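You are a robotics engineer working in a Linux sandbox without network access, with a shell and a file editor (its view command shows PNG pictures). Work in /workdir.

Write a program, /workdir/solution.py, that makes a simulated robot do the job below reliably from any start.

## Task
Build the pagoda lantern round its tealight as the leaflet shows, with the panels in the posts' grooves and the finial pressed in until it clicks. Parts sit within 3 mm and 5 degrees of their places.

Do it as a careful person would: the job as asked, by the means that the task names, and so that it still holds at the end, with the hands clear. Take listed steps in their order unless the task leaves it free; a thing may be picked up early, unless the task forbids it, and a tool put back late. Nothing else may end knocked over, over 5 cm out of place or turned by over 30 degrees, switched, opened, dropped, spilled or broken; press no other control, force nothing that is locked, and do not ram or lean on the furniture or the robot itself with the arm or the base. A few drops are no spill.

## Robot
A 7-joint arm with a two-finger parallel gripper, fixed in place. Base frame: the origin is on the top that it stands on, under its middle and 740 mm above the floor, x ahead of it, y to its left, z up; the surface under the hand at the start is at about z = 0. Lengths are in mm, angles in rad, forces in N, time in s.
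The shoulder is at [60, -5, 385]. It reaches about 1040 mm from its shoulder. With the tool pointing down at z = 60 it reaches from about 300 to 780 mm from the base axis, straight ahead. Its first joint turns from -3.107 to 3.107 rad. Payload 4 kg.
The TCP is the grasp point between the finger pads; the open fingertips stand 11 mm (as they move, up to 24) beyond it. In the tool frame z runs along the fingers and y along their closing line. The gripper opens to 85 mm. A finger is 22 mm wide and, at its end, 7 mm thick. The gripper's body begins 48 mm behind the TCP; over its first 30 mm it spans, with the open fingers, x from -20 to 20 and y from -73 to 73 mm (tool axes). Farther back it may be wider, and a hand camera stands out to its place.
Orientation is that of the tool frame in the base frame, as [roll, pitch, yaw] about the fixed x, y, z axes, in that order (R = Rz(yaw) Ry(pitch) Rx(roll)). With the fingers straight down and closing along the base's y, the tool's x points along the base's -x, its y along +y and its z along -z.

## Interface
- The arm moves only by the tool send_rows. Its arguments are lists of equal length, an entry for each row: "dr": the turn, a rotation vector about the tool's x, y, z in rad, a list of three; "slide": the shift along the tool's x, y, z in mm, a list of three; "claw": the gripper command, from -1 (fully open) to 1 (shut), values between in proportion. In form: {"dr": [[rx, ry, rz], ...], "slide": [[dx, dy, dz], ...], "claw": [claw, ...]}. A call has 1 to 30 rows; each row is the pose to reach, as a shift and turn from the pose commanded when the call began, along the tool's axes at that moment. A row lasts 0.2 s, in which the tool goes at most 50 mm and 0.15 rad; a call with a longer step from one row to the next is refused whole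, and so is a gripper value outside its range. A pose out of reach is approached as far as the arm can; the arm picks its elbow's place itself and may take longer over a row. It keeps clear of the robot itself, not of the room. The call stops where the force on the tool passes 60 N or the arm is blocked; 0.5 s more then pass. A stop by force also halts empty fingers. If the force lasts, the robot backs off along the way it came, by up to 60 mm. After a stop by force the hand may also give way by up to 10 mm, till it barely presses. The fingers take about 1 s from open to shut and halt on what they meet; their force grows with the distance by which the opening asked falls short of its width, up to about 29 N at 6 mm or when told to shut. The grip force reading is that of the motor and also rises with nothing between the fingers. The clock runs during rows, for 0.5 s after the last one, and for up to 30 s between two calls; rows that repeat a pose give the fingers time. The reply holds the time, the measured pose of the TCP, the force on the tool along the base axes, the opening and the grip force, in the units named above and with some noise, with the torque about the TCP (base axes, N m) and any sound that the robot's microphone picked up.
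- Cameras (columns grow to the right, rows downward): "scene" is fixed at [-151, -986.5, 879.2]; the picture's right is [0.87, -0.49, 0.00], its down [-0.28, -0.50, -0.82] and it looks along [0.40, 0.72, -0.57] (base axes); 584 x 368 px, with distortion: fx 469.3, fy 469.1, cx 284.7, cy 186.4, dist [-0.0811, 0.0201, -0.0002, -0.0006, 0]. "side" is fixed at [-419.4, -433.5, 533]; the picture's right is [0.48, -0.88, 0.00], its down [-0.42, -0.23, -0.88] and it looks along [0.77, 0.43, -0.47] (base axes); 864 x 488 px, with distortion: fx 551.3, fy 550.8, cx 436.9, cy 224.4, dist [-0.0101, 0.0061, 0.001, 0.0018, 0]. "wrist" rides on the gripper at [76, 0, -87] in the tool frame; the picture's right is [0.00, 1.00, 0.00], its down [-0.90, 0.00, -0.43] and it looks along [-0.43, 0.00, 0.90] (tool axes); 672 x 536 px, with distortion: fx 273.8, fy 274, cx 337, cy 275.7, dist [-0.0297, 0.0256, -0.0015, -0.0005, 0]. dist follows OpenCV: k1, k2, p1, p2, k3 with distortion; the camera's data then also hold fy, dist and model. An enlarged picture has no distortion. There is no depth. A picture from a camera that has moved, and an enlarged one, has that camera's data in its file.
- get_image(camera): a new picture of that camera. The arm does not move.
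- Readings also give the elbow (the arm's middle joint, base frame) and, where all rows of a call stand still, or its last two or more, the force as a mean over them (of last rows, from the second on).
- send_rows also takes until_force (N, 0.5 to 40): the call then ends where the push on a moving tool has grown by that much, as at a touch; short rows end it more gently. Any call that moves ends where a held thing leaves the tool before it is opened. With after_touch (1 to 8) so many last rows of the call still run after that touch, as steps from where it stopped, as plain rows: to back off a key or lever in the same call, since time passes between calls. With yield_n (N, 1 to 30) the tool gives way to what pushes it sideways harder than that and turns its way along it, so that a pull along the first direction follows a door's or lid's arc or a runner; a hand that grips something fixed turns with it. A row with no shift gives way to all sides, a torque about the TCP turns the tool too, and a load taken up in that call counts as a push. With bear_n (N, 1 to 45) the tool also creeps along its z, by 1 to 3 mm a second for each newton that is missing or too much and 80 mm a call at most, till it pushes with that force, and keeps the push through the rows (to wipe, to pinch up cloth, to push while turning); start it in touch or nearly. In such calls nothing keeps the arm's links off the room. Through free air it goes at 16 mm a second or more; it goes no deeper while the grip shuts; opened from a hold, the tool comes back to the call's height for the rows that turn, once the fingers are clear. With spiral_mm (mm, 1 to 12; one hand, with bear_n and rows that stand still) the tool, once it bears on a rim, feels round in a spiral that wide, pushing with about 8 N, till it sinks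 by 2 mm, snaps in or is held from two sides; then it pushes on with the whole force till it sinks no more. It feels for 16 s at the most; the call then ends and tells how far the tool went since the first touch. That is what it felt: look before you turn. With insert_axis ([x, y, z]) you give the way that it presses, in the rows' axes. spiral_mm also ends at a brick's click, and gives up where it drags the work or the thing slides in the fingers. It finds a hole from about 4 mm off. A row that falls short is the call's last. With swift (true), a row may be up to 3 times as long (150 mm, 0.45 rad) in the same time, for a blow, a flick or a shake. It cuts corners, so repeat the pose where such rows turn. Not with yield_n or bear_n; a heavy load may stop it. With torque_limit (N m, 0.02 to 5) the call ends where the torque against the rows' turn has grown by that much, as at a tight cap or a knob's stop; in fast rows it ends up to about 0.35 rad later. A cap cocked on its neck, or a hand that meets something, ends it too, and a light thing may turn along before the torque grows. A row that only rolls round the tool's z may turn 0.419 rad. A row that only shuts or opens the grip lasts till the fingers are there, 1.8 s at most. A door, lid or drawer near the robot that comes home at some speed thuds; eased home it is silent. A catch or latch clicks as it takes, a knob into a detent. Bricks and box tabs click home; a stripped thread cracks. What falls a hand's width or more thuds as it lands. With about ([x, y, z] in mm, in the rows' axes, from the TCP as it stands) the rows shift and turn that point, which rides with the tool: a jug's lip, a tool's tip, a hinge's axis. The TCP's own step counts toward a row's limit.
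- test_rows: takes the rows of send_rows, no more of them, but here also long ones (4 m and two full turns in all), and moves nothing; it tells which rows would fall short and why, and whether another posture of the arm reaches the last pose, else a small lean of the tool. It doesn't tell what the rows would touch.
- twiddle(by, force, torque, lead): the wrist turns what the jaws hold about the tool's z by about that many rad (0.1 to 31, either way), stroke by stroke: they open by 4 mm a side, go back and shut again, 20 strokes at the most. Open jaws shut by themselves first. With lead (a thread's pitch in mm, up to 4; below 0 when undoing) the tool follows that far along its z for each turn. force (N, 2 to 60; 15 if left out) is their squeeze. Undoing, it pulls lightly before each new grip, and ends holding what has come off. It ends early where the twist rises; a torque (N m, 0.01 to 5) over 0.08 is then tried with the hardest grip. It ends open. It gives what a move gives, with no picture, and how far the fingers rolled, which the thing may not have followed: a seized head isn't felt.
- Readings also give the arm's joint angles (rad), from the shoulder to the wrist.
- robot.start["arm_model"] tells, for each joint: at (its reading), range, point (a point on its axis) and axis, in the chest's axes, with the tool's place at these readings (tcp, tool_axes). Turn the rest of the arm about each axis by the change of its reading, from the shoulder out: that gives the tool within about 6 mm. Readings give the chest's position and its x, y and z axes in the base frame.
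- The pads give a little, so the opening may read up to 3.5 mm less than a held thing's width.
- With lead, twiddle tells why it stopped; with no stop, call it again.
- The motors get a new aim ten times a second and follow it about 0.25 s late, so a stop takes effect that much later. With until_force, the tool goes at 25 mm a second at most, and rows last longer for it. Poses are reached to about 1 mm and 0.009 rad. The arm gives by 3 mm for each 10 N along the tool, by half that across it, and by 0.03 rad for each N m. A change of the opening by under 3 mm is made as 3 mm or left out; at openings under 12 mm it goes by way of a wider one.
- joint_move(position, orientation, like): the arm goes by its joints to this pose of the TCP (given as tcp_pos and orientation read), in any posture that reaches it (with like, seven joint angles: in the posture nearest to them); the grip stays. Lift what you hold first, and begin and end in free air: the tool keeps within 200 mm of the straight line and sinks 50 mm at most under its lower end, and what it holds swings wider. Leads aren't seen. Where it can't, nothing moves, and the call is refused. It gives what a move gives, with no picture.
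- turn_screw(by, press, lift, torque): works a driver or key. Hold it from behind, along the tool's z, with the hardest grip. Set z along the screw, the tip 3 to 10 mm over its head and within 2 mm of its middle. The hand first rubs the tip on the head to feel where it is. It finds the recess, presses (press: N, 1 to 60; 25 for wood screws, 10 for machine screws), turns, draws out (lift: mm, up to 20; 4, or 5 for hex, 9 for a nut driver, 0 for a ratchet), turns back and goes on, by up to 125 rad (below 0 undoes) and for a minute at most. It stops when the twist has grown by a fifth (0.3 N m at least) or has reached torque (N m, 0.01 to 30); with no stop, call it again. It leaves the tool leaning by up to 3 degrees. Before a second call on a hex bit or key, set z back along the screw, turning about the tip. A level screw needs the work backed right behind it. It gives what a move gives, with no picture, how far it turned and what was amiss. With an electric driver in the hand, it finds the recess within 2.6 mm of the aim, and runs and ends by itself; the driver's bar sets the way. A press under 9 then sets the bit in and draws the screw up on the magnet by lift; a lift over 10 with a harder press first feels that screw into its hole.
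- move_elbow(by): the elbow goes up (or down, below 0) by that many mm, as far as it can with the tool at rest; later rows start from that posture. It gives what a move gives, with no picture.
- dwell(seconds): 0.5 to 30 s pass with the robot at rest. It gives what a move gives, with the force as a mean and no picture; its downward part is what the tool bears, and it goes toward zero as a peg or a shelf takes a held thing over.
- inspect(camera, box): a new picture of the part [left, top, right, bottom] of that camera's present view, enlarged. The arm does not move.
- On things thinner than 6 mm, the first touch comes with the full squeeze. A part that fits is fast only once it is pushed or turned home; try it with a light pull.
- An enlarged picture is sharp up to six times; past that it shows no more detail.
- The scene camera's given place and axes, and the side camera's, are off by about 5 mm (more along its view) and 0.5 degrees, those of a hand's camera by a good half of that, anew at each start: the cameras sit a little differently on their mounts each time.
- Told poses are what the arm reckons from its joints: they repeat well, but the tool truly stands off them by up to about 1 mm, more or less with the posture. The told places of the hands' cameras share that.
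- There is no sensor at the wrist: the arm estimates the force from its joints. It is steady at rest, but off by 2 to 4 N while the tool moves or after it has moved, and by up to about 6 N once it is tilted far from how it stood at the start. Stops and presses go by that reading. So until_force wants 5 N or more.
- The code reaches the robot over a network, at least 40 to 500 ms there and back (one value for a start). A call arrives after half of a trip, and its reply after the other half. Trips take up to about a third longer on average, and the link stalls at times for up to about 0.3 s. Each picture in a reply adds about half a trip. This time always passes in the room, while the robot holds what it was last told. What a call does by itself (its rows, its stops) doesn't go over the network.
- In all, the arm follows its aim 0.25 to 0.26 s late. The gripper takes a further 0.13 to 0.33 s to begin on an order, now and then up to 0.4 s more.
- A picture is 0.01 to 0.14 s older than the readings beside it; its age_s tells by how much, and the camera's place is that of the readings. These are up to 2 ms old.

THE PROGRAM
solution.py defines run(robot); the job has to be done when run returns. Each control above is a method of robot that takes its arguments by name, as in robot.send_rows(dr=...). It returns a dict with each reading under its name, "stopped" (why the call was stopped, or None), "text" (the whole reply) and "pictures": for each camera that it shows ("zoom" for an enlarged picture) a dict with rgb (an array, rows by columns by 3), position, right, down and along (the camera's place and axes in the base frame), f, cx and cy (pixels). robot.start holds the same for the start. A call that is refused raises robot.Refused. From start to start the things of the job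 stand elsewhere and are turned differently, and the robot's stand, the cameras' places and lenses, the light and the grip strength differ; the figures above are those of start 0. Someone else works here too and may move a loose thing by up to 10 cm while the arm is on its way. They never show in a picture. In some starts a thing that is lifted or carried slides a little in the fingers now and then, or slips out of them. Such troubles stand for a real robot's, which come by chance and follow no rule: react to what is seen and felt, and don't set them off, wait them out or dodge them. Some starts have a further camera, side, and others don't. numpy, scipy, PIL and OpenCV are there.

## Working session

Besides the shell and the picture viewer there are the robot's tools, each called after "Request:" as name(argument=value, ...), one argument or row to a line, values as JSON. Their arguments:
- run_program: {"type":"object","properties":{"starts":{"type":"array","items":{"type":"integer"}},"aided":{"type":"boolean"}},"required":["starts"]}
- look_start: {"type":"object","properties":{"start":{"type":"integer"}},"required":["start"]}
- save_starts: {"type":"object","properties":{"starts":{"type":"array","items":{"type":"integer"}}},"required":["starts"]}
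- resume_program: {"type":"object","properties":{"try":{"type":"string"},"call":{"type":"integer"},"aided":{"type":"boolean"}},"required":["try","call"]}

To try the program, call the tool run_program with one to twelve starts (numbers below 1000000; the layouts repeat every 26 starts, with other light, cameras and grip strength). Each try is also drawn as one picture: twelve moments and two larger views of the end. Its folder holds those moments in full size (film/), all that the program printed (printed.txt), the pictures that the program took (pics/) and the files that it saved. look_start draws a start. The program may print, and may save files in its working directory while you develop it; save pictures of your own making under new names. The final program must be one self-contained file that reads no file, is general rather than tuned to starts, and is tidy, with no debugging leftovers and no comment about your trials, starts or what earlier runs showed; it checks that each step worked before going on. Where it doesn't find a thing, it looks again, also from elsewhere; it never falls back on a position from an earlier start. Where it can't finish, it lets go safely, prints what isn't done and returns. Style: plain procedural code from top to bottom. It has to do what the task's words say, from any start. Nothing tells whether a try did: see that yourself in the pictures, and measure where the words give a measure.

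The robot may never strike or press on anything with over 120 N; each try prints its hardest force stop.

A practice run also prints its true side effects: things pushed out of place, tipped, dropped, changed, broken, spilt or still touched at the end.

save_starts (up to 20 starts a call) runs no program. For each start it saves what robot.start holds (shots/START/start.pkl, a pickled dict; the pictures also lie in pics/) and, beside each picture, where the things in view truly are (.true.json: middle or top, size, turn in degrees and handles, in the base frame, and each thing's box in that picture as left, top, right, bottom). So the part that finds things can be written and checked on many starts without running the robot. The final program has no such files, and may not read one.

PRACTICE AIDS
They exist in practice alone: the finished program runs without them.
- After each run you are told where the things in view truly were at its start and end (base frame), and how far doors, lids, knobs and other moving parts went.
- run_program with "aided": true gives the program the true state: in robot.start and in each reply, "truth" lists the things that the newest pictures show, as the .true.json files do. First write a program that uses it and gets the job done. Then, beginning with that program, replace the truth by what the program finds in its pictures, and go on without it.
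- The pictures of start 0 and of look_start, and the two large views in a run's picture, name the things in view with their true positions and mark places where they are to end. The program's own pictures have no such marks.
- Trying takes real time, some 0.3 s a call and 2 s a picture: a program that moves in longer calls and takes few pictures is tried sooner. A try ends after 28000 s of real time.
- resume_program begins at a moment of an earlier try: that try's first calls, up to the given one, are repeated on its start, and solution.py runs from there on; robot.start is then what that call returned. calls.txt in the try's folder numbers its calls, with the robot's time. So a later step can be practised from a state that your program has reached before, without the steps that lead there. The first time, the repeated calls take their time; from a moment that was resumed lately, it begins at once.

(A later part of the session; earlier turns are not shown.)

```bash
cd /workdir && cat dev/src/10_base.py dev/src/20_models.py
```

```text
"""Build the pagoda lantern: tealight, posts, panels, large roof, upper storey, small roof, finial.

Lengths are in mm and angles in degrees unless a name says otherwise. A pose is a 4 x 4 matrix in
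the base frame. A part's own frame has its origin in the middle of its foot and z upward.
"""
from collections import namedtuple
from itertools import product

import cv2
import numpy as np
from scipy import ndimage, optimize
from scipy.spatial.transform import Rotation

S = {}


# ---------------------------------------------------------------- poses

def pose(x=0.0, y=0.0, z=0.0, yaw=0.0, pitch=0.0, roll=0.0):
    T = np.eye(4)
    T[:3, :3] = Rotation.from_euler('xyz', [roll, pitch, yaw], degrees=True).as_matrix()
    T[:3, 3] = x, y, z
    return T


def twist(d):
    """The pose of a shift d[:3] and a rotation vector d[3:] in rad."""
    T = np.eye(4)
    T[:3, :3] = Rotation.from_rotvec(d[3:]).as_matrix()
    T[:3, 3] = d[:3]
    return T


def untwist(T):
    return np.r_[T[:3, 3], Rotation.from_matrix(T[:3, :3]).as_rotvec()]


def inv(T):
    return np.linalg.inv(T)


def apply(T, points):
    return np.asarray(points, float) @ T[:3, :3].T + T[:3, 3]


def shifted(T, d):
    T = T.copy()
    T[:3, 3] += d
    return T


def raised(T, dz):
    return shifted(T, (0, 0, dz))


def heading(v):
    return float(np.degrees(np.arctan2(v[1], v[0])))


def wrap(angle, period=360.0):
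    return (angle + period / 2) % period - period / 2


def norm(v):
    return np.linalg.norm(v, axis=-1)


def tilt(T):
    return float(np.degrees(np.arccos(np.clip(T[2, 2], -1, 1))))


def turn_between(a, b):
    """The rotation vector that takes one unit vector to another."""
    axis = np.cross(a, b)
    return axis / (norm(axis) + 1e-12) * np.arctan2(norm(axis), a @ b)


def hand_pose(point, yaw, lean):
    """Fingers down, the camera's side toward yaw; a positive lean lowers the camera's side."""
    return pose(*point, yaw, lean, 180)


# ---------------------------------------------------------------- the kit's shapes
# An edge is a row: point, direction, the normals of its two faces, its rounding, and its kind.
# PLAIN edges show as a change of shade, OUTLINE edges also change colour where they bound the
# part in the picture, RIM edges always change colour toward their second face, and SMOOTH
# edges show only where they bound the part.

PLAIN, OUTLINE, RIM, SMOOTH = range(4)
X, Y, Z = np.eye(3)

PLINTH_TOP, SOCKET_AT, SOCKET_FLOOR, RECESS_FLOOR = 24.0, 44.1, 8.0, 18.0
POST_LENGTH, PANEL_WIDTH, PANEL_HEIGHT = 116.0, 79.0, 98.0
RACK_FLOOR, RACK_TOP = 8.0, 26.0
FINIAL_BALL = 21.3


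def edge(points, face_a, face_b, kind, step=2.0, rounding=0.0):
    points = np.array(points, float)
    along = np.r_[0, np.cumsum(norm(np.diff(points, axis=0)))]
    count = max(1, int(round(along[-1] / step)))
    ends = np.array([np.interp(np.linspace(0, along[-1], count + 1), along, c) for c in points.T]).T
    way = np.diff(ends, axis=0)
    rest = np.r_[face_a, face_b, rounding, kind]
    return np.hstack([(ends[1:] + ends[:-1]) / 2, way / norm(way)[:, None], np.tile(rest, (count, 1))])


def repeated(rows, times):
    """The edges together with their copies turned round the part's axis."""
    rows = np.vstack(rows)
    copies = []
    for k in range(times):
        copy = rows.copy()
        copy[:, :12] = apply(pose(yaw=360.0 * k / times), rows[:, :12].reshape(-1, 3)).reshape(-1, 12)
        copies.append(copy)
    return np.vstack(copies)


def moved(rows, d):
    return rows + np.r_[d, np.zeros(11)]


def square(half, z, face_a, face_b, kind, step=2.0, rounding=0.0):
    end = half - 0.8
    return repeated([edge([(half, -end, z), (half, end, z)], face_a, face_b, kind, step, rounding)], 4)


def circle(radius, z, face_a, face_b, kind, count, rounding=0.0):
    return repeated([edge([(radius, -0.1, z), (radius, 0.1, z)], face_a, face_b, kind, 1, rounding)], count)


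def block(half_x, half_y, low, high, x=0.0, y=0.0):
    """A box as its middle and half sizes."""
    return np.array([x, y, (low + high) / 2, half_x, half_y, (high - low) / 2])


def plinth_model():
    socket = moved(square(8.5, PLINTH_TOP, Z, -X, RIM, 1.5), (SOCKET_AT, SOCKET_AT, 0))
    return dict(edges=np.vstack([square(68, PLINTH_TOP, Z, X, RIM, 3), repeated([socket], 4),
                                 circle(20.15, PLINTH_TOP, Z, -X, RIM, 40)]),
                solids=[block(68, 68, 0, PLINTH_TOP)], colour='pale', turns=4)


def tealight_model(top=17.0, radius=19.0):
    flame = [(22.5, 3.75), (24.5, 3.65), (26.5, 3.2), (28.5, 2.55), (30.5, 1.8), (32.3, 0.95)]
    side = edge([(radius, 0, 1.5), (radius, 0, top - 1)], *[pose(yaw=a)[:3, 0] for a in (-3.75, 3.75)], SMOOTH, 1.5)
    return dict(edges=np.vstack([circle(radius, top, Z, X, OUTLINE, 72), circle(radius, 0.8, -Z, X, OUTLINE, 72),
                                 circle(17, top, Z, Z, PLAIN, 36), repeated([side], 48)]),
                balls=np.array(flame), solids=[block(13.4, 13.4, 0, top - 1)],
                hull=[block(19, 8, 0, top), block(8, 19, 0, top), block(15, 15, 0, top), block(4, 4, top, 33)],
                colour='pale', turns=0)


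def post_model(rounding=0.9):
    rows = [edge([(8, 8, 2), (8, 8, POST_LENGTH - 2)], X, Y, OUTLINE, 2.5, rounding)]
    for z, face in ((POST_LENGTH, Z), (0, -Z)):
        for s in (1, -1):
            rows.append(edge([(8, 3 * s, z), (8, 7 * s, z)], face, X, OUTLINE, 0.7, rounding))
            rows.append(edge([(4.8, 2 * s, z), (7, 2 * s, z)], face, -s * Y, PLAIN, 0.8, rounding))
        rows.append(edge([(4.05, -1.5, z), (4.05, 1.5, z)], face, X, PLAIN, 0.75))
    corners = [block(2.6, 2.6, 0.4, POST_LENGTH - 0.4, 5 * a, 5 * b) for a in (1, -1) for b in (1, -1)]
    return dict(edges=repeated(rows, 4), solids=corners + [block(4, 4, 0, POST_LENGTH)],
                hull=[block(8, 8, 0, POST_LENGTH)], colour='navy', turns=4)


def panel_model():
    w, h, t = PANEL_WIDTH / 2, PANEL_HEIGHT, 1.5
    rows = []
    for z, face in ((h, Z), (0, -Z)):
        rows.append(edge([(1 - w, t, z), (w - 1, t, z)], face, Y, OUTLINE, 2))
        rows.append(edge([(w, -1.0, z), (w, 1.0, z)], face, X, OUTLINE, 0.12))
    for s in (1, -1):
        rows.append(edge([(w, s * t, 1), (w, s * t, h - 1)], X, s * Y, OUTLINE, 2.5))
    return dict(edges=repeated(rows, 2), solids=[block(w, t, 0, h)], colour='pale', turns=2)


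def roof_model(half, eave, sweep, neck, top, collar, hole, flare, lip, bevel=0.6, power=3.0):
    """half, eave, sweep: the eaves' half width, height and rise at the corners; neck, top, collar:
    the collar's foot, top and half width; hole, flare: its opening's half width and chamfer."""
    u = np.linspace(-0.98, 0.98, 25)
    line = np.c_[np.full(25, half), half * u, eave + sweep * np.abs(u) ** power]
    rows = [edge(line, Z, X, RIM, half / 25),
            edge([(collar, collar, neck + 1), (collar, collar, top - 1)], X, Y, PLAIN, 2)]
    edges = np.vstack([repeated(rows, 4), square(collar, top, Z, X, PLAIN, collar / 8, bevel),
                       square(collar, neck, X, X, PLAIN, collar / 6),
                       square(hole, top - flare, Z, -X, RIM, max(hole / 8, 0.8))])
    steps = [block(collar + f * (half - collar), collar + f * (half - collar), eave - 2, eave + g * (neck - eave))
             for f, g in ((0.15, 0.7), (0.35, 0.4), (0.6, 0.15))]
    opening = hole + flare
    walls = [block((collar - opening) / 2, collar - 0.3, neck, top - 0.3, s * (collar + opening) / 2 - 0.3 * s)
             for s in (1, -1)]
    walls += [w[[1, 0, 2, 4, 3, 5]] for w in walls]
    return dict(edges=edges, solids=steps + walls + [block(half - 0.5, half - 0.5, eave - 2.5, eave - 0.5)],
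                hull=steps + [block(half, half, eave - 3, eave + sweep), block(collar, collar, 0, top),
                              block(lip, lip, 0, eave)], colour='pale', turns=4)


def storey_model(bevel=1.2):
    slope = (X + Z) / np.sqrt(2)
    rows = [edge([(21, 21, 2.5), (21, 21, 47.5)], X, Y, OUTLINE)]
    rings = [square(21 - bevel, 50, Z, slope, OUTLINE), square(21, 50 - bevel, slope, X, OUTLINE),
             square(21 - bevel, 0, -Z, slope * (1, 1, -1), OUTLINE), square(21, bevel, slope * (1, 1, -1), X, OUTLINE)]
    return dict(edges=np.vstack([repeated(rows, 4)] + rings),
                solids=[block(21, 21, bevel, 50 - bevel), block(21 - bevel, 21 - bevel, 0, 50)],
                colour='pale', turns=4)


def finial_model():
    """The finial is turned on a lathe: its outline is that of a chain of balls (height, radius)."""
    balls = [(4.2, 4), (5.6, 4), (7, 4), (FINIAL_BALL, 10.8), (36.4, 6.8), (41.3, 3.5), (43, 2.8), (44.8, 2), (47, 1.05)]
    return dict(edges=np.vstack([circle(8, 10.1, -Z, X, OUTLINE, 36), circle(2.7, 0, -Z, X, OUTLINE, 16)]),
                balls=np.array(balls, float), solids=[block(5.6, 5.6, 10.3, 14)],
                hull=[block(4, 4, 0, 10), block(9, 9, 10, 31), block(5, 5, 31, 47)], colour='gold', turns=0)


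def holder_model():
    """The wooden block with a hole that is screwed to the table."""
    return dict(edges=np.vstack([square(24, 20, Z, X, PLAIN), circle(4.8, 20, Z, -X, PLAIN, 24)]),
                solids=[block(24, 24, 0, 20)], colour='pit', turns=4)


MODELS = {'plinth': plinth_model(), 'tealight': tealight_model(), 'post': post_model(), 'panel': panel_model(),
          'large roof': roof_model(78, 11, 8.5, 39, 54, 27, 21.5, 0.6, 58.5, 0.0),
          'upper storey': storey_model(),
          'small roof': roof_model(52, 10, 6, 31, 45, 12, 4.25, 1.7, 27.5, 0.3),
          'finial': finial_model(), 'holder': holder_model()}
# The robot's stand: its plate and the head of its mast as boxes, its round parts as x, y, radius and height.
PLATE, MAST_HEAD = block(108, 177, 68, 101, 12, 43), block(55, 55, 790, 900, -35, 180)
COLUMNS = np.array([(-53, 180, 30, 900), (-53, 180, 44, 116), (0, 0, 108, 68), (60, 0, 50, 440)])
STAND = np.array([PLATE] + [block(radius, radius, 0, min(top, 300), x, y) for x, y, radius, top in COLUMNS])
KIT = {'plinth': 1, 'large roof': 1, 'small roof': 1, 'panel': 4, 'post': 4, 'upper storey': 1, 'tealight': 1, 'finial': 1}
LENGTH = {'post': POST_LENGTH, 'panel': PANEL_HEIGHT, 'upper storey': 50}  # of the parts whose ends are alike


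def variants(name):
    """The turns that leave a part looking the same."""
    turns = MODELS[name]['turns'] or 16
    return [pose(yaw=360.0 * k / turns) for k in range(turns)]


def end_for_end(name, T):
    return T @ pose(z=LENGTH[name], roll=180)
```

```bash
cd /workdir && cat dev/src/30_vision.py dev/src/40_room.py
```

```text
# ---------------------------------------------------------------- pictures

def camera_pose(raw):
    T = np.eye(4)
    T[:3, :3] = Rotation.from_matrix(np.array([raw['right'], raw['down'], raw['along']]).T).as_matrix()
    T[:3, 3] = raw['position']
    return T


def picture(raw, on_hand):
    """A picture without distortion, with the hand's pose and opening if it rode on the hand."""
    rgb, f = np.ascontiguousarray(raw['rgb'], np.uint8), float(raw['f'])
    if raw.get('dist') is not None:
        given = np.array([[f, 0, raw['cx']], [0, raw.get('fy', f), raw['cy']], [0, 0, 1]])
        wanted = np.array([[f, 0, raw['cx']], [0, f, raw['cy']], [0, 0, 1]])
        maps = cv2.initUndistortRectifyMap(given, np.array(raw['dist'], float), None, wanted, rgb.shape[1::-1], cv2.CV_32FC1)
        rgb = cv2.remap(rgb, *maps, cv2.INTER_LINEAR, borderMode=cv2.BORDER_REPLICATE)
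    pic = dict(rgb=rgb.astype(np.float32), f=f, centre=np.array([raw['cx'], raw['cy']], float),
               told=camera_pose(raw), hand=None)
    if on_hand:
        pic.update(hand=pic['told'] @ inv(S['told mount']), gap=S['gap'])
        pic['hand'][:3, 3] = S['hand'][:3, 3]
        S['hand'] = pic['hand']
    return pic


def eye(pic):
    return pic['told'] if pic['hand'] is None else pic['hand'] @ S['mount']


def project(pic, points):
    local = apply(inv(eye(pic)), points)
    depth = np.maximum(local[..., 2:], 1e-3)
    return local[..., :2] / depth * pic['f'] + pic['centre']


def within(pic, uv, border=0):
    height, width = pic['rgb'].shape[:2]
    return ((uv[..., 0] >= border) & (uv[..., 0] <= width - 1 - border)
            & (uv[..., 1] >= border) & (uv[..., 1] <= height - 1 - border))


def lookup(image, uv):
    u = np.clip(np.rint(uv[..., 0]), 0, image.shape[1] - 1).astype(np.intp)
    v = np.clip(np.rint(uv[..., 1]), 0, image.shape[0] - 1).astype(np.intp)
    return image[v, u]


def step_up(value, low, high):
    return np.clip((value - low) / (high - low), 0, 1)


def tones(pic):
    """Warmth and yellowness of each pixel, measured against the table's wood."""
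    if 'tones' not in pic:
        r, g, b = np.log(cv2.GaussianBlur(np.float32(pic['rgb']), (0, 0), 0.7) + 6).transpose(2, 0, 1)
        red, blue = pic.get('wood') or S['wood']
        pic['tones'] = (r - b - red - blue, (g - b - blue) - 1.25 * (r - g - red))
    return pic['tones']


def colour(pic, name):
    """How much each pixel looks like that colour, from 0 to 1."""
    if name not in pic:
        warmth, yellow = tones(pic)
        if name == 'pale':
            found = step_up(warmth, 0.0, -0.45)
        elif name == 'blue':
            found = step_up(yellow, -0.02, -0.12) * step_up(warmth, -0.5, -0.7)
        elif name == 'navy':
            found = step_up(yellow, -0.08, -0.3) * step_up(warmth, 0.0, -0.3)
        elif name == 'pit':
            grey = pic['rgb'].mean(axis=2).astype(np.uint8)
            wood = cv2.blur((warmth > -0.3).astype(np.float32), (21, 21))
            found = step_up(grey / (cv2.medianBlur(grey, 21) + 1.0), 0.8, 0.5) * step_up(wood, 0.7, 0.9)
        else:
            found = step_up(yellow, 0.12, 0.3) * step_up(warmth, -0.35, -0.1)
        pic[name] = found.astype(np.float32)
    return pic[name]


def fingertip(gap):
    """How far the fingertips stand beyond the TCP at that opening."""
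    return float(np.sqrt(57.5 ** 2 - (gap / 2 - 5.7) ** 2) - 33.2)


def hand_boxes(gap):
    tip, inner = fingertip(gap), gap / 2
    boxes = [block(38, 40, -145, -70), block(20, 40, -75, -47)]
    for s in (1, -1):
        boxes += [block(11, 3.75, tip - 37.5, tip, y=s * (inner + 3.75)),
                  block(9, 4, tip - 37.5, tip - 6, y=s * (inner + 10)),
                  block(19.5, 16, -75, tip - 37, y=s * (inner + 16.5)),
                  block(14, 20, -90, tip - 45, y=s * min(inner + 26, 53))]
    return boxes


def corners(boxes):
    signs = np.array([(a, b, c) for a in (-1, 1) for b in (-1, 1) for c in (-1, 1)])
    return boxes[:, None, :3] + boxes[:, None, 3:] * signs


def fill_box(image, pic, box, value):
    """Paint a box, given by its corners, into an image of the picture's size."""
    if (apply(inv(eye(pic)), box)[:, 2] > 5).all():
        cv2.fillConvexPoly(image, cv2.convexHull(np.rint(project(pic, box)).astype(np.int32)), float(value))
    return image


def unmasked(pic):
    """1 where the picture shows the room and 0 where it shows the hand or the robot's stand."""
    mask = np.ones(pic['rgb'].shape[:2], np.float32)
    for box in corners(STAND):
        fill_box(mask, pic, box, 0)
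    if pic['hand'] is not None:
        for box in apply(pic['hand'], corners(np.array(hand_boxes(pic['gap'])[1:]) + (0, 0, 0, 2, 2, 2))):
            fill_box(mask, pic, box, 0)
    return mask


def hidden(origin, points, T, boxes, margin):
    """Which points are hidden from the origin by these boxes, which stand at pose T."""
    if not len(points) or not len(boxes):
        return np.zeros(len(points), bool)
    back, boxes = inv(T), np.array(boxes)
    start = apply(back, origin)
    way = (apply(back, points) - start)[:, None]
    way = np.where(np.abs(way) < 1e-9, 1e-9, way)
    half = np.maximum(boxes[:, 3:] + margin, 0.05)
    a, b = (boxes[:, :3] - half - start) / way, (boxes[:, :3] + half - start) / way
    enter, leave = np.minimum(a, b).max(axis=2), np.maximum(a, b).min(axis=2)
    return ((enter < leave) & (enter < 1) & (leave > 0)).any(axis=1)


def in_sight(pic, points, others=()):
    """Which points the picture shows, with the hand and the other things (pose, boxes) in the way."""
    origin = eye(pic)[:3, 3]
    seen = within(pic, project(pic, points), 4)
    if pic['hand'] is not None:
        seen[seen] = ~hidden(origin, points[seen], pic['hand'], hand_boxes(pic['gap']), 0.4)
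    for T, boxes in others:
        seen[seen] = ~hidden(origin, points[seen], T, boxes, 0.5)
    return seen


# ---------------------------------------------------------------- fitting a shape to pictures

def ball_outlines(balls, origin):
    """Points, outward normals and directions of the outline of a chain of balls on the z axis."""
    rows = []
    for z, radius in balls:
        view = origin - z * Z
        distance = norm(view)
        view = view / distance
        a = np.cross(view, X if abs(view[0]) < 0.9 else Y)
        a /= norm(a)
        angle = np.linspace(0, 2 * np.pi, int(8 + 5 * radius), endpoint=False)[:, None]
        out = np.cos(angle) * a + np.sin(angle) * np.cross(view, a)
        rows.append(np.hstack([z * Z + radius * (out + view * radius / distance), out, np.cross(view, out)]))
    return np.vstack(rows).reshape(-1, 3, 3).transpose(1, 0, 2)


def contour(pic, model, T, others=()):
    """The model's edges as the picture should show them: the points in the part's frame, their
    pixels, their normals in the picture (outward), and whether the colour changes across them."""
    origin = apply(inv(T), eye(pic)[:3, 3])
    rows = model['edges']
    point, way, face_a, face_b, rounding, kind = *rows[:, :12].reshape(-1, 4, 3).transpose(1, 0, 2), *rows[:, 12:].T
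    view = origin - point
    view /= norm(view)[:, None]
    facing_a, facing_b = (face_a * view).sum(axis=1), (face_b * view).sum(axis=1)
    bounding = (facing_a > 0) != (facing_b > 0)
    across = np.cross(way, view)
    across /= norm(across)[:, None] + 1e-9
    between = face_a + face_b
    out = np.where(((kind == RIM) & ~bounding)[:, None], face_b - face_a, between)
    across *= np.where((across * out).sum(axis=1) < 0, -1, 1)[:, None]
    bulge = np.where(bounding[:, None], across, between / norm(between)[:, None])
    point = point + rounding[:, None] * (bulge - between)
    coloured = (kind == RIM) | ((kind != PLAIN) & bounding)
    keep = (bounding | ((facing_a > 0) & (kind != SMOOTH))) & (np.abs((way * view).sum(axis=1)) < 0.99)
    point, way, across, coloured = point[keep], way[keep], across[keep], coloured[keep]
    if 'balls' in model:
        more, out, along = ball_outlines(model['balls'], origin)
        point, way, across = np.vstack([point, more]), np.vstack([way, along]), np.vstack([across, out])
        coloured = np.r_[coloured, np.ones(len(more), bool)]
        ray = (point - origin) / norm(point - origin)[:, None]
        miss = norm(np.cross(model['balls'][:, :1] * Z - origin, ray[:, None]))
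        keep = (miss > model['balls'][:, 1] - 0.1).all(axis=1)
        point, way, across, coloured = point[keep], way[keep], across[keep], coloured[keep]
    keep = ~hidden(origin, point + 0.15 * across, np.eye(4), model['solids'], -0.1)
    keep &= in_sight(pic, apply(T, point), others)
    point, way, across, coloured = point[keep], way[keep], across[keep], coloured[keep]
    uv = project(pic, apply(T, point))
    along = project(pic, apply(T, point + 0.1 * way)) - uv
    normal = along[:, ::-1] * (1, -1) / (norm(along)[:, None] + 1e-12)
    normal *= np.where(((project(pic, apply(T, point + 0.1 * across)) - uv) * normal).sum(axis=1) < 0, -1, 1)[:, None]
    return point, uv, normal, coloured


def pixel_motion(pic, T, points):
    """How the points' pixels move with a small shift and turn of the frame T that they are given in."""
    C = inv(eye(pic)) @ T
    local = apply(C, points)
    moves = np.concatenate([np.tile(np.eye(3), (len(points), 1, 1)), np.cross(np.eye(3), points[:, None])], axis=1)
    moves = moves @ C[:3, :3].T
    depth = local[:, None, 2:]
    return (pic['f'] * (moves[..., :2] - local[:, None, :2] * moves[..., 2:] / depth) / depth).transpose(0, 2, 1)


def edge_offsets(pic, uv, normal, reach):
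    """How far along each normal the nearest clear edge lies, in pixels, and how strong it is."""
    steps = np.arange(-np.ceil(reach) - 3, np.ceil(reach) + 3.1, 0.5)
    profile = 0
    for side in (-1.2, 0, 1.2):
        at = (uv[:, None] + steps[:, None] * normal[:, None] + side * normal[:, None, ::-1] * (1, -1)).astype(np.float32)
        profile = profile + cv2.remap(pic['rgb'], at[..., 0], at[..., 1], cv2.INTER_LINEAR, borderMode=cv2.BORDER_REPLICATE) / 3
    slope = norm(ndimage.gaussian_filter1d(profile, 1.4, axis=1, order=1, mode='nearest')) * 2
    peak = (slope[:, 1:-1] >= slope[:, :-2]) & (slope[:, 1:-1] > slope[:, 2:]) & (np.abs(steps[1:-1]) <= reach)
    merit = np.where(peak, slope[:, 1:-1] * np.exp(-(steps[1:-1] / reach) ** 2), 0)
    best, row = merit.argmax(axis=1) + 1, np.arange(len(uv))
    before, at, after = slope[row, best - 1], slope[row, best], slope[row, best + 1]
    offset = steps[best] + 0.25 * np.clip((after - before) / (2 * at - before - after + 1e-6), -1, 1)
    shade = np.clip(130 / (profile.mean(axis=(1, 2)) + 10), 1, 1.8)
    return offset, np.where(merit.max(axis=1) > 0, at * shade, 0)


def edge_energy(pic, blur):
    key = ('energy', blur)
    if key not in pic:
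        smooth = cv2.GaussianBlur(pic['rgb'], (0, 0), 0.8)
        gx, gy = cv2.Sobel(smooth, -1, 1, 0, scale=1 / 8), cv2.Sobel(smooth, -1, 0, 1, scale=1 / 8)
        xx, xy, yy = (gx * gx).sum(axis=2), (gx * gy).sum(axis=2), (gy * gy).sum(axis=2)
        field = np.dstack([xx - yy, 2 * xy]) / (xx + yy + 60)[..., None]
        pic[key] = cv2.GaussianBlur(field, (0, 0), blur) * np.float32(np.hypot(blur, 1.5) / 1.5)
    return pic[key]


def search(pics, model, frame, local, spread, others):
    """The frame near this one at which the edges and colour borders of the part that stands at
    local in it agree best with the pictures."""
    rng = np.random.default_rng(0)
    centre, width = np.zeros(6), spread.copy()
    for _ in range(4):
        tries = centre + rng.uniform(-2, 2, (2500, 6)) * width
        tries[0] = centre
        merit, samples = np.zeros(len(tries)), 0
        now = frame @ twist(centre)
        for pic in pics:
            point, uv, normal, coloured = contour(pic, model, now @ local, others)
            some = rng.permutation(len(point))[:160]
            if len(some) < 6:
                continue
            point, uv, normal, coloured = point[some], uv[some], normal[some], coloured[some]
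            motion = pixel_motion(pic, now, apply(local, point))
            blur = float(np.clip(np.round(0.3 * np.median(norm(np.einsum('nij,ni->nj', motion, normal) * width))), 1, 6))
            at = (uv + np.tensordot(tries - centre, motion, (1, 2))).astype(np.float32)
            double = np.c_[normal[:, 0] ** 2 - normal[:, 1] ** 2, 2 * normal[:, 0] * normal[:, 1]]
            merit += np.minimum((lookup(edge_energy(pic, blur), at) * double).sum(axis=2), 1).sum(axis=1)
            paint = cv2.GaussianBlur(colour(pic, model['colour']), (0, 0), 0.6 * blur)
            out = normal[coloured] * (1 + blur)
            merit += 1.5 * np.maximum(lookup(paint, at[:, coloured] - out) - lookup(paint, at[:, coloured] + out), 0).sum(axis=1)
            samples += len(some)
        centre = tries[np.argmax(merit / max(samples, 1) - 0.008 * ((tries / spread) ** 2).sum(axis=1))]
        width = width * 0.42
    return frame @ twist(centre)


def fit(pics, name, T, prior, spread, others=(), coarse=True):
    """Fit a part to pictures. spread says how far it may be from T, as three shifts and three
    turns of the frame prior. Gives its pose, the share of its edges that were found, and the
    information matrix of that frame."""
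    model, local = MODELS[name], inv(prior) @ T
    spread = np.r_[spread[:3], np.radians(spread[3:])]
    frame = search(pics, model, prior, local, spread, others) if coarse else prior
    share, information = 0.0, np.diag(spread ** -2)
    for reach in (4, 3, 2.5, 2, 2):
        rows, offsets, strengths = [], [], []
        for pic in pics:
            point, uv, normal, _ = contour(pic, model, frame @ local, others)
            if len(point):
                offset, strength = edge_offsets(pic, uv, normal, reach)
                rows.append(np.einsum('nij,ni->nj', pixel_motion(pic, frame, apply(local, point)), normal))
                offsets.append(offset)
                strengths.append(strength)
        if sum(map(len, rows)) < 12:
            return T, 0.0, information
        rows, offsets, strengths = np.vstack(rows), np.concatenate(offsets), np.concatenate(strengths)
        trust, away, change = step_up(strengths, 3, 16), untwist(inv(prior) @ frame), np.zeros(6)
        for scale in (reach, 0.5 * reach, 0.35 * reach):
            weight = trust / (1 + ((offsets - rows @ change) / scale) ** 2) ** 2
            information = rows.T @ (rows * weight[:, None]) + np.diag(spread ** -2)
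            change = np.linalg.solve(information, rows.T @ (weight * offsets) - away / spread ** 2)
        frame = frame @ twist(change)
        close = np.abs(offsets - rows @ change) < np.maximum(1.0, 0.25 * norm(rows[:, :3]))
        share = float(np.mean(close & (strengths > 5)))
    return frame @ local, share, information


# ---------------------------------------------------------------- the room

CELL, MAP_CORNER, MAP_CELLS = 10.0, np.array([-400.0, -900.0, 0.0]), (140, 180, 29)


def grid_points(step, z=0.0):
    """A grid over the mapped part of the room, indexed by x, then y."""
    xs, ys = (MAP_CORNER[i] + np.arange(0, MAP_CELLS[i] * CELL, step) for i in (0, 1))
    return np.stack(np.meshgrid(xs, ys, [z], indexing='ij'), axis=-1)[:, :, 0]


def wood_colour(pic):
    """The colour of the table in front of the robot, as this camera shows it."""
    ground = grid_points(CELL).reshape(-1, 3)
    ground = ground[(ground[:, 0] > 180) & (norm(ground) < 520)]
    ground = ground[in_sight(pic, ground)]
    r, g, b = np.log(lookup(cv2.GaussianBlur(pic['rgb'], (0, 0), 1.5), project(pic, ground)) + 6).T
    warm = r - b > np.percentile(r - b, 80) - 0.25
    return float(np.median((r - g)[warm])), float(np.median((g - b)[warm]))


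def bare(pic):
    """Pixels that show wood: the table, a rack or the floor."""
    if 'bare' not in pic:
        glare = step_up(cv2.blur(np.float32(pic['rgb'][..., 0]), (5, 5)), 90, 150)
        wood = (cv2.GaussianBlur(tones(pic)[0], (0, 0), 1.0) > -0.12 - 0.14 * glare).astype(np.uint8)
        wood = cv2.morphologyEx(wood, cv2.MORPH_OPEN, np.ones((3, 3), np.uint8))
        count, labels, stats, _ = cv2.connectedComponentsWithStats(wood, connectivity=4)
        pic['bare'] = ((stats[:, cv2.CC_STAT_AREA] > 3500) & (np.arange(count) > 0))[labels]
    return pic['bare']


def map_walls(pics):
    """The distance of each map cell from the edge of the region in which wood was seen."""
    ground = grid_points(CELL)
    for pic in pics:
        uv = project(pic, ground)
        S['table'] |= within(pic, uv, 2) & lookup(bare(pic), uv)
    seen = ndimage.binary_opening(S['table'], np.ones((4, 4))) | (norm(ground) < 120)
    room = np.zeros(seen.shape, np.uint8)
    cv2.fillConvexPoly(room, cv2.convexHull(cv2.findNonZero(seen.astype(np.uint8))), 1)
    S['walls'] = ndimage.distance_transform_edt(room) * CELL - CELL


def hull(name):
    return np.array(MODELS[name].get('hull', MODELS[name]['solids']))


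def box_edges(boxes, step):
    """Points along the edges of boxes, about a step apart."""
    points = []
    for box in boxes:
        axes = [np.linspace(-half, half, 2 + int(2 * half / step)) for half in box[3:]]
        grid = np.stack(np.meshgrid(*axes), axis=-1).reshape(-1, 3)
        points.append(box[:3] + grid[(np.abs(grid) > box[3:] - 0.01).sum(axis=1) >= 2])
    return np.vstack(points)


def carve(pics):
    """Free the map's cells through which a picture shows wood or a known part, and all over bare table."""
    for pic in pics:
        cells = np.argwhere(S['filled'])
        points = MAP_CORNER + cells * CELL
        origin, shown = eye(pic)[:3, 3], unmasked(pic)
        reach = np.where(bare(pic), 1e6, 0).astype(np.float32) * shown
        for thing in S['things'] if pic['hand'] is not None else ():
            ray = origin - thing['pose'][:3, 3]
            for box in apply(thing['pose'], corners(hull(thing['name']) + (0, 0, 0, 5, 5, 3))) if ray[2] > 0.75 * norm(ray) else ():
                reach = np.maximum(reach, fill_box(np.zeros_like(reach), pic, box, norm(box - origin).max() + 15) * shown)
        uv = project(pic, points)
        free = within(pic, uv, 2) & (norm(points - origin) < lookup(cv2.erode(reach, np.ones((3, 3))), uv))
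        S['filled'][tuple(cells[free].T)] = False
    S['filled'] &= S['filled'][..., :1].copy()
    solid = ndimage.binary_opening(S['filled'], np.ones((2, 2, 2)))
    solid = np.pad(np.logical_or.accumulate(solid[..., ::-1], axis=2)[..., ::-1], ((0, 0), (0, 0), (0, 10)))
    S['distance'] = (ndimage.distance_transform_edt(~solid) * CELL).astype(np.float32)


def box_distance(points, T, boxes):
    beyond = np.abs(apply(inv(T), points)[..., None, :] - boxes[:, :3]) - boxes[:, 3:]
    return (norm(np.maximum(beyond, 0)) + np.minimum(beyond.max(axis=-1), 0)).min(axis=-1)


def stand_distance(points):
    beside = norm(points[..., None, :2] - COLUMNS[:, :2]) - COLUMNS[:, 2]
    columns = np.maximum(beside, points[..., None, 2] - COLUMNS[:, 3]).min(axis=-1)
    return np.minimum(columns, box_distance(points, np.eye(4), np.array([PLATE, MAST_HEAD])))


def room_at(points, radii, skip=()):
    """How much room balls at these points have, less a margin for how well each obstacle is known."""
    cells = np.moveaxis((points - MAP_CORNER) / CELL, -1, 0)
    room = np.minimum(ndimage.map_coordinates(S['distance'], cells, order=1, mode='nearest') - 14,
                      ndimage.map_coordinates(S['walls'], cells[:2], order=1, mode='nearest') - 10)
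    room = np.minimum(room, points[..., 2] + 4)
    near = norm(points[..., :2] - (20, 50)) < 290 + radii
    room[near] = np.minimum(room[near], stand_distance(points[near]) - 4)
    solids = [(thing['pose'], hull(thing['name'])) for thing in S['things'] if not any(thing is s for s in skip)]
    for T, boxes in solids + S['racks']:
        near = norm(points - T[:3, 3]) < 160 + radii
        room[near] = np.minimum(room[near], box_distance(points[near], T, boxes))
    return np.minimum(room - radii, 40)
```

```bash
cd /workdir && cat dev/src/55_spot.py dev/src/60_find.py
```

```text
# ---------------------------------------------------------------- finding parts in wide pictures
# How a part may rest: its pose, how far a turn changes its looks, and a level slice through it
# as its colour, its height, the half sizes of its outline and those of a hole in it.

RESTS = {
    'plinth': [(pose(), 90, 'pale', 24, (68, 68), (15, 15))],
    'tealight': [(pose(), 0, 'pale', 15, (17, 17), (0, 0))],
    'post': [(pose(z=RACK_FLOOR), 0, 'navy', 105, (8, 8), (0, 0))],
    'panel': [(pose(z=RACK_FLOOR), 180, 'pale', 102, (39, 3), (0, 0))],
    'large roof': [(pose(), 90, 'blue', 14, (76, 76), (22, 22))],
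    'upper storey': [(pose(), 90, 'pale', 48, (21, 21), (0, 0))],
    'small roof': [(pose(), 90, 'blue', 12, (50, 50), (10, 10))],
    'finial': [(pose(-20.6, 0, 16.3, pitch=105), 180, 'gold', 10, (17, 8), (0, 0))],
    'holder': [(pose(), 0, 'pit', 18, (3, 3), (0, 0))]}
SLICE = 2.5
# The poses in which a part rests on bare table.
LIES = {'plinth': [pose()], 'tealight': [pose(), pose(-8, 0, 19, pitch=90)], 'post': [pose(), pose(-58, 0, 8, pitch=90)],
        'panel': [pose(0, 49, 1.5, roll=90)], 'large roof': [pose()], 'upper storey': [pose(), pose(-25, 0, 21, pitch=90)],
        'small roof': [pose()], 'finial': [RESTS['finial'][0][0]]}


def level_slice(pics, paint, z):
    """How much each place at that height shows the colour, as a mean over the pictures."""
    size = int(MAP_CELLS[1] * CELL / SLICE), int(MAP_CELLS[0] * CELL / SLICE)
    total, count = np.zeros(size[::-1], np.float32), np.zeros(size[::-1], np.float32)
    plane = np.array([[0, SLICE, MAP_CORNER[0]], [SLICE, 0, MAP_CORNER[1]], [0, 0, z], [0, 0, 1]])
    for pic in pics:
        lens = np.array([[pic['f'], 0, pic['centre'][0]], [0, pic['f'], pic['centre'][1]], [0, 0, 1]])
        to_pixels = lens @ (inv(eye(pic)) @ plane)[:3]
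        ahead = np.add.outer(to_pixels[2, 1] * np.arange(size[1]), to_pixels[2, 0] * np.arange(size[0])) + to_pixels[2, 2] > 0
        mask = unmasked(pic)
        both = cv2.warpPerspective(np.dstack([colour(pic, paint) * mask, mask]), to_pixels, size,
                                   flags=cv2.INTER_LINEAR | cv2.WARP_INVERSE_MAP)
        total += both[..., 0] * ahead
        count += both[..., 1] * ahead
    return np.where(count > 0.5, total / np.maximum(count, 0.5), 0.2).astype(np.float32)


def likeness(level, outer, hole, yaw):
    """By how much the colour within the outline passes that beside it and in its hole."""
    reach = int((norm(np.array(outer)) + 16) / SLICE)
    steps = np.arange(-reach, reach + 1) * SLICE
    local = np.stack(np.meshgrid(steps, steps, indexing='ij'), axis=-1) @ pose(yaw=yaw)[:2, :2]
    beyond = np.abs(local) - outer
    in_hole = (np.abs(local) < hole).all(axis=2)
    zones = [(beyond <= 0).all(axis=2) & ~in_hole] + [in_hole] * (hole[0] > 0)
    zones += [(beyond[..., 1 - i] <= 3) & (beyond[..., i] > 3) & (beyond[..., i] < 13) & (s * local[..., i] > 0)
              for i in (0, 1) for s in (1, -1)]
    means = np.array([cv2.filter2D(level, -1, (zone / zone.sum()).astype(np.float32)) for zone in zones])
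    return means[0] - 0.6 * means[1:].max(axis=0) - 0.4 * means[1:].mean(axis=0)


def guesses(pics, name, count, near=None, radius=0.0, floor=0.0):
    """The poses at which the pictures' colours look most like the part, as (score, pose)."""
    ground = grid_points(SLICE)
    distance = norm(ground - SHOULDER * (1, 1, 0))
    allowed = (distance < 880) & (ground[..., 0] - SHOULDER[0] > -0.5 * distance) & (np.kron(S['walls'], np.ones((4, 4))) > 0)
    allowed &= (np.abs(ground[..., :2] - PLATE[:2]) > PLATE[3:5] - 10).any(axis=2)
    if near is not None:
        allowed &= norm(ground[..., :2] - near[:2]) < radius
    for other in S['things']:
        if other is not S['held']:
            close = allowed & (norm(ground - other['pose'][:3, 3] * (1, 1, 0)) < 130)
            allowed[close] = box_distance(ground[close], other['pose'], hull(other['name']) + (0, 0, 0, 0, 0, 300)) > 4
    found = []
    for rest, period, paint, z, outer, hole in RESTS[name]:
        level = level_slice(pics, paint, floor + z)
        yaws = np.arange(0, max(period, 1), 7.5)
        scores = np.array([likeness(level, outer, hole, yaw) for yaw in yaws])
        best = np.where(allowed, scores.max(axis=0), 0)
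        for _ in range(count):
            i, j = np.unravel_index(best.argmax(), best.shape)
            if best[i, j] > 0.12:
                found.append((float(best[i, j]), pose(*ground[i, j, :2], floor, yaws[scores[:, i, j].argmax()]) @ rest))
            best[norm(ground - ground[i, j]) < max(max(outer), 22)] = 0
    return sorted(found, key=lambda guess: -guess[0])[:count]


def fresh_colour(pic, name):
    """Above 0 where the picture shows the part's colour, below 0 where it doesn't, and 0 where the
    view is barred or something known has that colour."""
    paint, shown = MODELS[name]['colour'], unmasked(pic)
    known = np.zeros_like(shown)
    uv = project(pic, MAP_CORNER + np.argwhere(S['distance'] == 0) * CELL)
    known[tuple(np.rint(uv[within(pic, uv)]).astype(int).T[::-1])] = 1
    known = cv2.dilate(known, np.ones((17, 17)))
    for thing in S['things']:
        if thing['name'] != 'holder' and (paint in ('pale', MODELS[thing['name']]['colour']) or 'roof' in thing['name']):
            for box in apply(thing['pose'], corners(hull(thing['name']) + (0, 0, 0, 2, 2, 2))):
                fill_box(known, pic, box, 1)
    value = colour(pic, paint) - 0.45
    return np.where(value > 0, value * (1 - known), 1.5 * value) * shown


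def fallen_guesses(pics, name, near, radius, step):
    """Poses of any tilt at which the part would cover the most of its colour that nothing known accounts for."""
    rng, fields = np.random.default_rng(0), [fresh_colour(pic, name) for pic in pics]

    def evidence(points):
        uvs = [project(pic, points) for pic in pics]
        seen = [within(pic, uv) for pic, uv in zip(pics, uvs)]
        return sum(lookup(field, uv) * there for field, uv, there in zip(fields, uvs, seen)) / np.maximum(sum(seen), 3)

    def merit(R, t):
        points = inner @ R.as_matrix().transpose(0, 2, 1) + t[:, None]
        lowest = points[..., 2].min(axis=1)
        return evidence(points).mean(axis=1) - 0.02 * np.maximum(1 - lowest, 0) - 0.004 * np.maximum(lowest - 30, 0)

    ground = grid_points(step).reshape(-1, 3)
    ground = ground[(norm(ground[:, :2] - near[:2]) < radius) & (ndimage.map_coordinates(S['walls'], ((ground - MAP_CORNER) / CELL).T[:2], order=0) > 0)]
    seeds = np.vstack([ground[evidence(ground + z * Z) > 0.12] + z * Z for z in step * np.arange(0.5, 20)])
    if not len(seeds):
        return []
    inner = box_edges(hull(name) - (0, 0, 0, 2.5, 2.5, 2.5) * (hull(name) > 3), 9)
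    inner = inner[rng.permutation(len(inner))[:48]]
    centre, count = inner.mean(axis=0), 24000
    inner -= centre
    level = Rotation.from_matrix([rest[:3, :3] for rest in LIES[name]])[rng.integers(len(LIES[name]), size=count // 2)]
    R = Rotation.concatenate([Rotation.from_rotvec(rng.uniform(0, 2 * np.pi, (count // 2, 1)) * Z) * level,
                              Rotation.from_quat(rng.normal(size=(count // 2, 4)))])
    t = seeds[rng.integers(len(seeds), size=count)] - R.apply(inner[rng.integers(len(inner), size=count)])
    kept = np.argsort(-merit(R, t))[:200]
    R, t = R[kept], t[kept]
    for scale in (10, 8, 6, 4, 3, 2, 1.5):
        change = rng.normal(size=(200, 40, 6)) * scale * (np.arange(40) / 40)[:, None]
        R = Rotation.from_rotvec(change[..., 3:].reshape(-1, 3) / norm(inner).max()) * R[np.repeat(np.arange(200), 40)]
        t = (t[:, None] + change[..., :3]).reshape(-1, 3)
        merits = merit(R, t).reshape(200, 40)
        kept = np.arange(200) * 40 + merits.argmax(axis=1)
        R, t, merits = R[kept], t[kept], merits.max(axis=1)
    found = []
    for k in np.argsort(-merits):
        T = twist(np.r_[t[k], R[k].as_rotvec()]) @ pose(*-centre)
        points = apply(T, inner + centre)
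        if merits[k] > 0.05 and all(norm(points[:, None] - other).min(axis=1).max() > 3 * step for _, other in found):
            found.append((T, points))
    return [T for T, _ in found[:8]]


# ---------------------------------------------------------------- looking

FINEST = 6.0  # pixels to a millimetre
LOOK_ALIKES = {'post': [pose(yaw=30), pose(yaw=60)], 'tealight': [pose(z=17, roll=180)],
               'upper storey': [pose(z=25) @ turn @ pose(z=-25) for turn in (pose(roll=90), pose(pitch=90))]}


def snap(points=None):
    """A picture from the hand, enlarged to these points if any are given."""
    if points is not None:
        height, width = S['lens']['rgb'].shape[:2]
        view = dict(S['lens'], hand=S['hand'])
        uv = np.clip(project(view, points), 0, (width, height))
        least = max(0.2, view['f'] / norm(points.mean(axis=0) - eye(view)[:3, 3]) / FINEST)
        half = np.array([width, height]) * np.clip(((np.ptp(uv, axis=0) + 16) / (width, height)).max(), least, 1) / 2
        centre = np.clip((uv.min(axis=0) + uv.max(axis=0)) / 2, half, (width, height) - half)
        if half[0] < 0.45 * width:
            box = np.rint(np.r_[centre - half, centre + half]).astype(int).tolist()
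            return picture(S['robot'].inspect(camera='wrist', box=box)['pictures']['zoom'], True)
    return picture(S['robot'].get_image(camera='wrist')['pictures']['wrist'], True)


def outline(name, T, margin=0.0):
    return apply(T, corners(hull(name) + (0, 0, 0, margin, margin, 0))).reshape(-1, 3)


def aimed(point, distance, yaw, lean):
    """The pose of the hand at which its camera looks at the point from that distance."""
    T = hand_pose((0, 0, 0), yaw, lean)
    camera = T @ S['mount']
    return shifted(T, point - camera[:3, 3] - distance * camera[:3, 2])


def clear_ones(hands, least):
    hands = np.array(hands)
    hands = hands[slack(hands) > 0]
    return hands[clearance(hands, *load_balls()) > least] if len(hands) else hands


def first_clear(hands, least=15.0):
    """Go to the first of these poses that is in reach and clear. False if there is none."""
    return any(travel(T) for T in clear_ones(hands, least)[:4])


def look_down_on(point, distance, spin=0.0):
    """Bring the hand's camera over a point, or as nearly over it as the room allows."""
    bearing = heading(point - SHOULDER)
    views = [(abs(lean + 25) + 0.15 * more + 0.1 * abs(turn), aimed(point, distance + more, bearing + spin + turn, lean))
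             for lean in (-25, -15, -35, -5, -45, 5, 15, -55, 25) for more in (0, 60, 120, 190) for turn in (0, 50, -50, 100, -100, 150, -150)]
    return first_clear([T for _, T in sorted(views, key=lambda view: view[0])], 18)


def slimmed(pic):
    """The picture without what was worked out from it."""
    return dict({key: pic[key] for key in ('f', 'centre', 'told', 'hand', 'gap')}, rgb=np.uint8(pic['rgb']))


def wide_picture():
    """A picture of all that the hand's camera sees, which also goes into the map."""
    pic = snap()
    S['wide'] = S['wide'][-15:] + [slimmed(pic)]
    map_walls([pic])
    carve([pic])
    return pic


def survey():
    """Wide pictures of the table from high above it, first facing the stand and then facing outward."""
    pics, here = [], polar(S['hand'])
    side, inward = np.copysign(1, here[0]), np.copysign(150, here[5])
    stations = [(50, 340, inward), (-50, 340, inward), (-75, 470, 0), (0, 470, 0), (75, 470, 0),
                (50, 600, 0), (20, 600, 0), (-20, 600, 0), (-50, 600, 0)]
    for bearing, radius, spin in stations:
        tilts = apply(pose(yaw=spin), -22 * Y)[:2]
        for _ in range(2):
            hands = from_polar(np.array([(side * bearing * share, radius - pull, 380, *tilts, spin) for share in (1, 0.8, 0.6, 0.4)
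                                         for pull in (0, -40, -80, 50, 100, 150) if 300 < radius - pull < 620]))
            hands = clear_ones(hands, 25)[:1]
            if not len(hands) or (pics and norm(hands[0, :3, 3] - S['hand'][:3, 3]) < 60) or not travel(hands[0]):
                break
            pics.append(wide_picture())
            log('survey', polar(S['hand']).round())
    return pics


def upright(T):
    """The level frame under that pose, turned like it."""
    axis = T[:3, 1] if abs(T[2, 1]) < 0.7 else np.cross(Z, T[:3, 0])
    return pose(*T[:3, 3], heading(axis) - 90)


def middle(thing):
    points = outline(thing['name'], thing['pose'])
    return (points.min(axis=0) + points.max(axis=0)) / 2


def in_rack(thing):
    standing = tilt(thing['pose']) < 8 and abs(thing['pose'][2, 3] - RACK_FLOOR) < 4
    return thing['name'] in ('post', 'panel') and standing and not thing.get('built')


def rack_round(thing):
    return upright(thing['pose']), np.array([block(*((27, 27) if thing['name'] == 'post' else (56, 42)), -RACK_FLOOR, RACK_TOP - RACK_FLOOR)])


def in_the_way(thing, skip=()):
    """The other things, as they may hide this one."""
    if S['held'] is not None:
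        S['held']['pose'] = S['hand'] @ S['grip']
    others = [(other['pose'], MODELS[other['name']]['solids']) for other in S['things']
              if not any(other is left for left in (thing, *skip)) and norm(other['pose'][:2, 3] - thing['pose'][:2, 3]) < 260]
    return others + ([rack_round(thing)] if in_rack(thing) and thing is not S['held'] else [])


def measure(thing, pic, shift, turn, turns=(0,), skip=()):
    """Fit a thing that rests on something level. Gives its pose and the share of its edges found."""
    name, frame = thing['name'], upright(thing['pose'])
    frame[:2, 3] = middle(thing)[:2]
    calibrated = S['mount'] is not S['told mount']
    rock = 0.6 if in_rack(thing) or tilt(thing['pose']) > 3 or not calibrated else 0.15
    spread = (shift, shift, 0.5 if calibrated else 6, rock, rock, turn if MODELS[name]['turns'] or tilt(thing['pose']) > 20 else 0.01)
    fits = [fit([pic], name, frame @ pose(yaw=a) @ inv(frame) @ thing['pose'], frame @ pose(yaw=a), spread, in_the_way(thing, skip))
            for a in turns]
    return max(fits, key=lambda found: found[1])[:2]


def well_seen(thing):
    """Whether the hand's camera, where it is, has a steep and free view of the thing."""
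    view, points = dict(S['lens'], hand=S['hand'], gap=S['gap']), outline(thing['name'], thing['pose'], 10)
    ray = eye(view)[:3, 3] - middle(thing)
    return norm(ray) < 480 and ray[2] > 0.85 * norm(ray) and in_sight(view, points).all()


def examine(name, T):
    """Check a guess in an enlarged picture. Gives the thing, or None if it is something else."""
    thing = dict(name=name, pose=T)
    if not well_seen(thing):
        if not look_down_on(middle(thing), 330):
            return None
        wide_picture()
    pic = snap(outline(name, T, 14))
    turns = {'post': (0, 30, 60), 'holder': (0, 22, 45, 67), 'finial': (0, 180)}.get(name, (0,))
    more = {'finial': range(0, 360, 30), 'panel': (0, 20, -20), 'tealight': (0,)}.get(name, (0, 22, 45, 67))
    for shift, turns in ((4, turns), (7, more)):
        thing['pose'] = measure(dict(thing, pose=T), pic, shift, 9, turns)[0]
        thing['pose'], share = measure(thing, pic, 1.2, 2.5)
        if share > 0.6 or name == 'holder':
            break
    log('examine', name, desc(T)[[0, 1, 5]], '->', desc(thing['pose']), share)
    return thing if share > (0.55 if name == 'holder' else 0.6) else None


def find(name, count, pics, near=None, radius=0.0):
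    """Look for that many more parts of a kind, going by these wide pictures. Gives how many are still missing."""
    for _, T in guesses(pics, name, count + 4, near, radius):
        thing = examine(name, T) if count else None
        if thing and all(norm(middle(thing) - middle(other)) > (90 if other.get('built') else 14) for other in S['things']):
            S['things'].append(thing)
            S['racks'] += [rack_round(thing)] * in_rack(thing)
            count -= 1
    return count


def look_from(point, distance, spin, lean, earlier):
    """Aim the hand's camera at a point with about that spin and lean, but not as from the earlier poses."""
    bearing = heading(point - SHOULDER)
    options = [(abs(more) + 0.3 * abs(turn) + 0.3 * farther, aimed(point, distance + farther, bearing + spin + turn, lean + more))
               for farther in (0, 40, 90, 150) for more in (0, 12, -12, 24, 36) for turn in (0, 30, -30, 60, -60)]
    return first_clear([T for _, T in sorted(options, key=lambda option: option[0])
                        if all(norm(untwist(inv(T) @ other)[3:]) > 0.35 for other in earlier)], 18)


def calibrate(plinth):
    """Find where the hand's camera truly sits, from pictures of the plinth taken from several sides."""
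    top, views = raised(plinth['pose'], PLINTH_TOP), []
    for spin, lean in ((0, -25), (110, -25), (110, 10), (0, 15), (-110, 10), (-110, -25)):
        if look_from(top[:3, 3], 190, spin, lean, [view[0] for view in views]):
            pic = snap(outline('plinth', plinth['pose'], 10))
            T = fit([pic], 'plinth', plinth['pose'], top, (5, 5, 4, 0.5, 0.5, 1.5), in_the_way(plinth))[0]
            T, share, information = fit([pic], 'plinth', T, T @ pose(z=PLINTH_TOP), (20, 20, 20, 5, 5, 5), in_the_way(plinth), False)
            log('calibration view', desc(T), share)
            if share < 0.4:
                return False
            noise = 0.2 * inv(information) + np.diag(np.r_[[0.2] * 3, np.radians([0.04] * 3)] ** 2)
            views.append((pic['hand'], inv(eye(pic)) @ T @ pose(z=PLINTH_TOP), np.linalg.cholesky(inv(noise)).T))
    if len(views) < 3:
        return False
    top = upright(top)
    top[2, 3] = PLINTH_TOP
    spread = np.r_[3, 3, 5, np.radians([0.4] * 3), 50, 50, 0.6, np.radians([0.15, 0.15, 20])]

    def misfit(x):
        mount, there = S['told mount'] @ twist(x[:6]), top @ twist(x[6:])
        return np.concatenate([root @ untwist(inv(hand @ mount @ seen) @ there) for hand, seen, root in views] + [x / spread])

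    x = optimize.least_squares(misfit, np.zeros(12), x_scale=spread, loss='soft_l1', f_scale=2).x
    S['mount'], plinth['pose'] = S['told mount'] @ twist(x[:6]), top @ twist(x[6:]) @ pose(z=-PLINTH_TOP)
    log('mount', x[:3], np.degrees(x[3:6]), 'plinth', desc(plinth['pose']), 'misfit', np.abs(misfit(x)).max())
    return True


def loose(name):
    return [thing for thing in S['things'] if thing['name'] == name and not thing.get('built') and thing is not S['held']]


def built(name):
    return [thing for thing in S['things'] if thing['name'] == name and thing.get('built')]


def forget(things):
    S['things'] = [thing for thing in S['things'] if not any(thing is other for other in things)]


def find_fallen(name, pics, point):
    """Look for one part in any pose round a point, in pictures from several sides. False if there is none."""
    centre, best, best_share = pose(*outline(name, np.eye(4)).mean(axis=0)), None, 0.6
    for T in fallen_guesses(pics, name, point, 260, 4.0):
        thing = dict(name=name, pose=T)
        others = in_the_way(thing)
        for there in [T] + [T @ other for other in LOOK_ALIKES.get(name, ())]:
            for spread in ((2.5, 2.5, 2.5, 5, 5, 8), (1, 1, 1, 2, 2, 3)):
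                there, share, _ = fit(pics, name, there, there @ centre, spread, others)
            log('fallen', name, desc(there), share)
            if share > best_share and outline(name, there)[:, 2].min() > -5:
                best, best_share = there, share
    if best is not None:
        best = end_for_end(name, best) if name in LENGTH and tilt(best) > 90 else best
        S['things'].append(dict(name=name, pose=best @ pose(yaw=0 if MODELS[name]['turns'] else heading(best[2, :2]))))
        log('FOUND', name, desc(best), tilt(best), best_share, middle(S['things'][-1]), 'true', true_of(S['things'][-1]))
    return best is not None


def find_round(name, count, point):
    """Look for that many parts round a point, standing or fallen. Gives how many are still missing."""
    pics, known = [], len(S['things'])
    for spin, lean in ((0, 5), (115, 5), (0, -35), (-115, 5)):
        if look_from(point, 290, spin, lean, [pic['hand'] for pic in pics]):
            pics.append(wide_picture())
    if len(pics) < 2:
        return count
    keep_scene(name, pics, point)  # dev
    count = find(name, count, pics, point, 200)
    for thing in S['things'][known:]:
        share = fit(pics, name, thing['pose'], thing['pose'], (1, 1, 1, 0.5, 0.5, 1), in_the_way(thing), False)[1]
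        log('confirm', name, desc(thing['pose']), share)
        if share < (0.45 if in_rack(thing) else 0.62):
            forget([thing])
            count += 1
    while count and find_fallen(name, pics, point):
        count -= 1
    carve(pics)
    return count


def find_again(name, near):
    """Forget where the loose parts of a kind were and look for them anew, first round that point."""
    forget(loose(name))
    missing = KIT[name] - len(built(name))
    set_gap(85)
    if near is not None:
        missing = find_round(name, missing, near)
    if missing:
        pics = survey()
        missing = find(name, missing, pics)
        for T in fallen_guesses(pics, name, SHOULDER, 850, 7.0)[:3] if missing else ():
            missing = missing and find_round(name, missing, middle(dict(name=name, pose=T)))
    return bool(loose(name))
```

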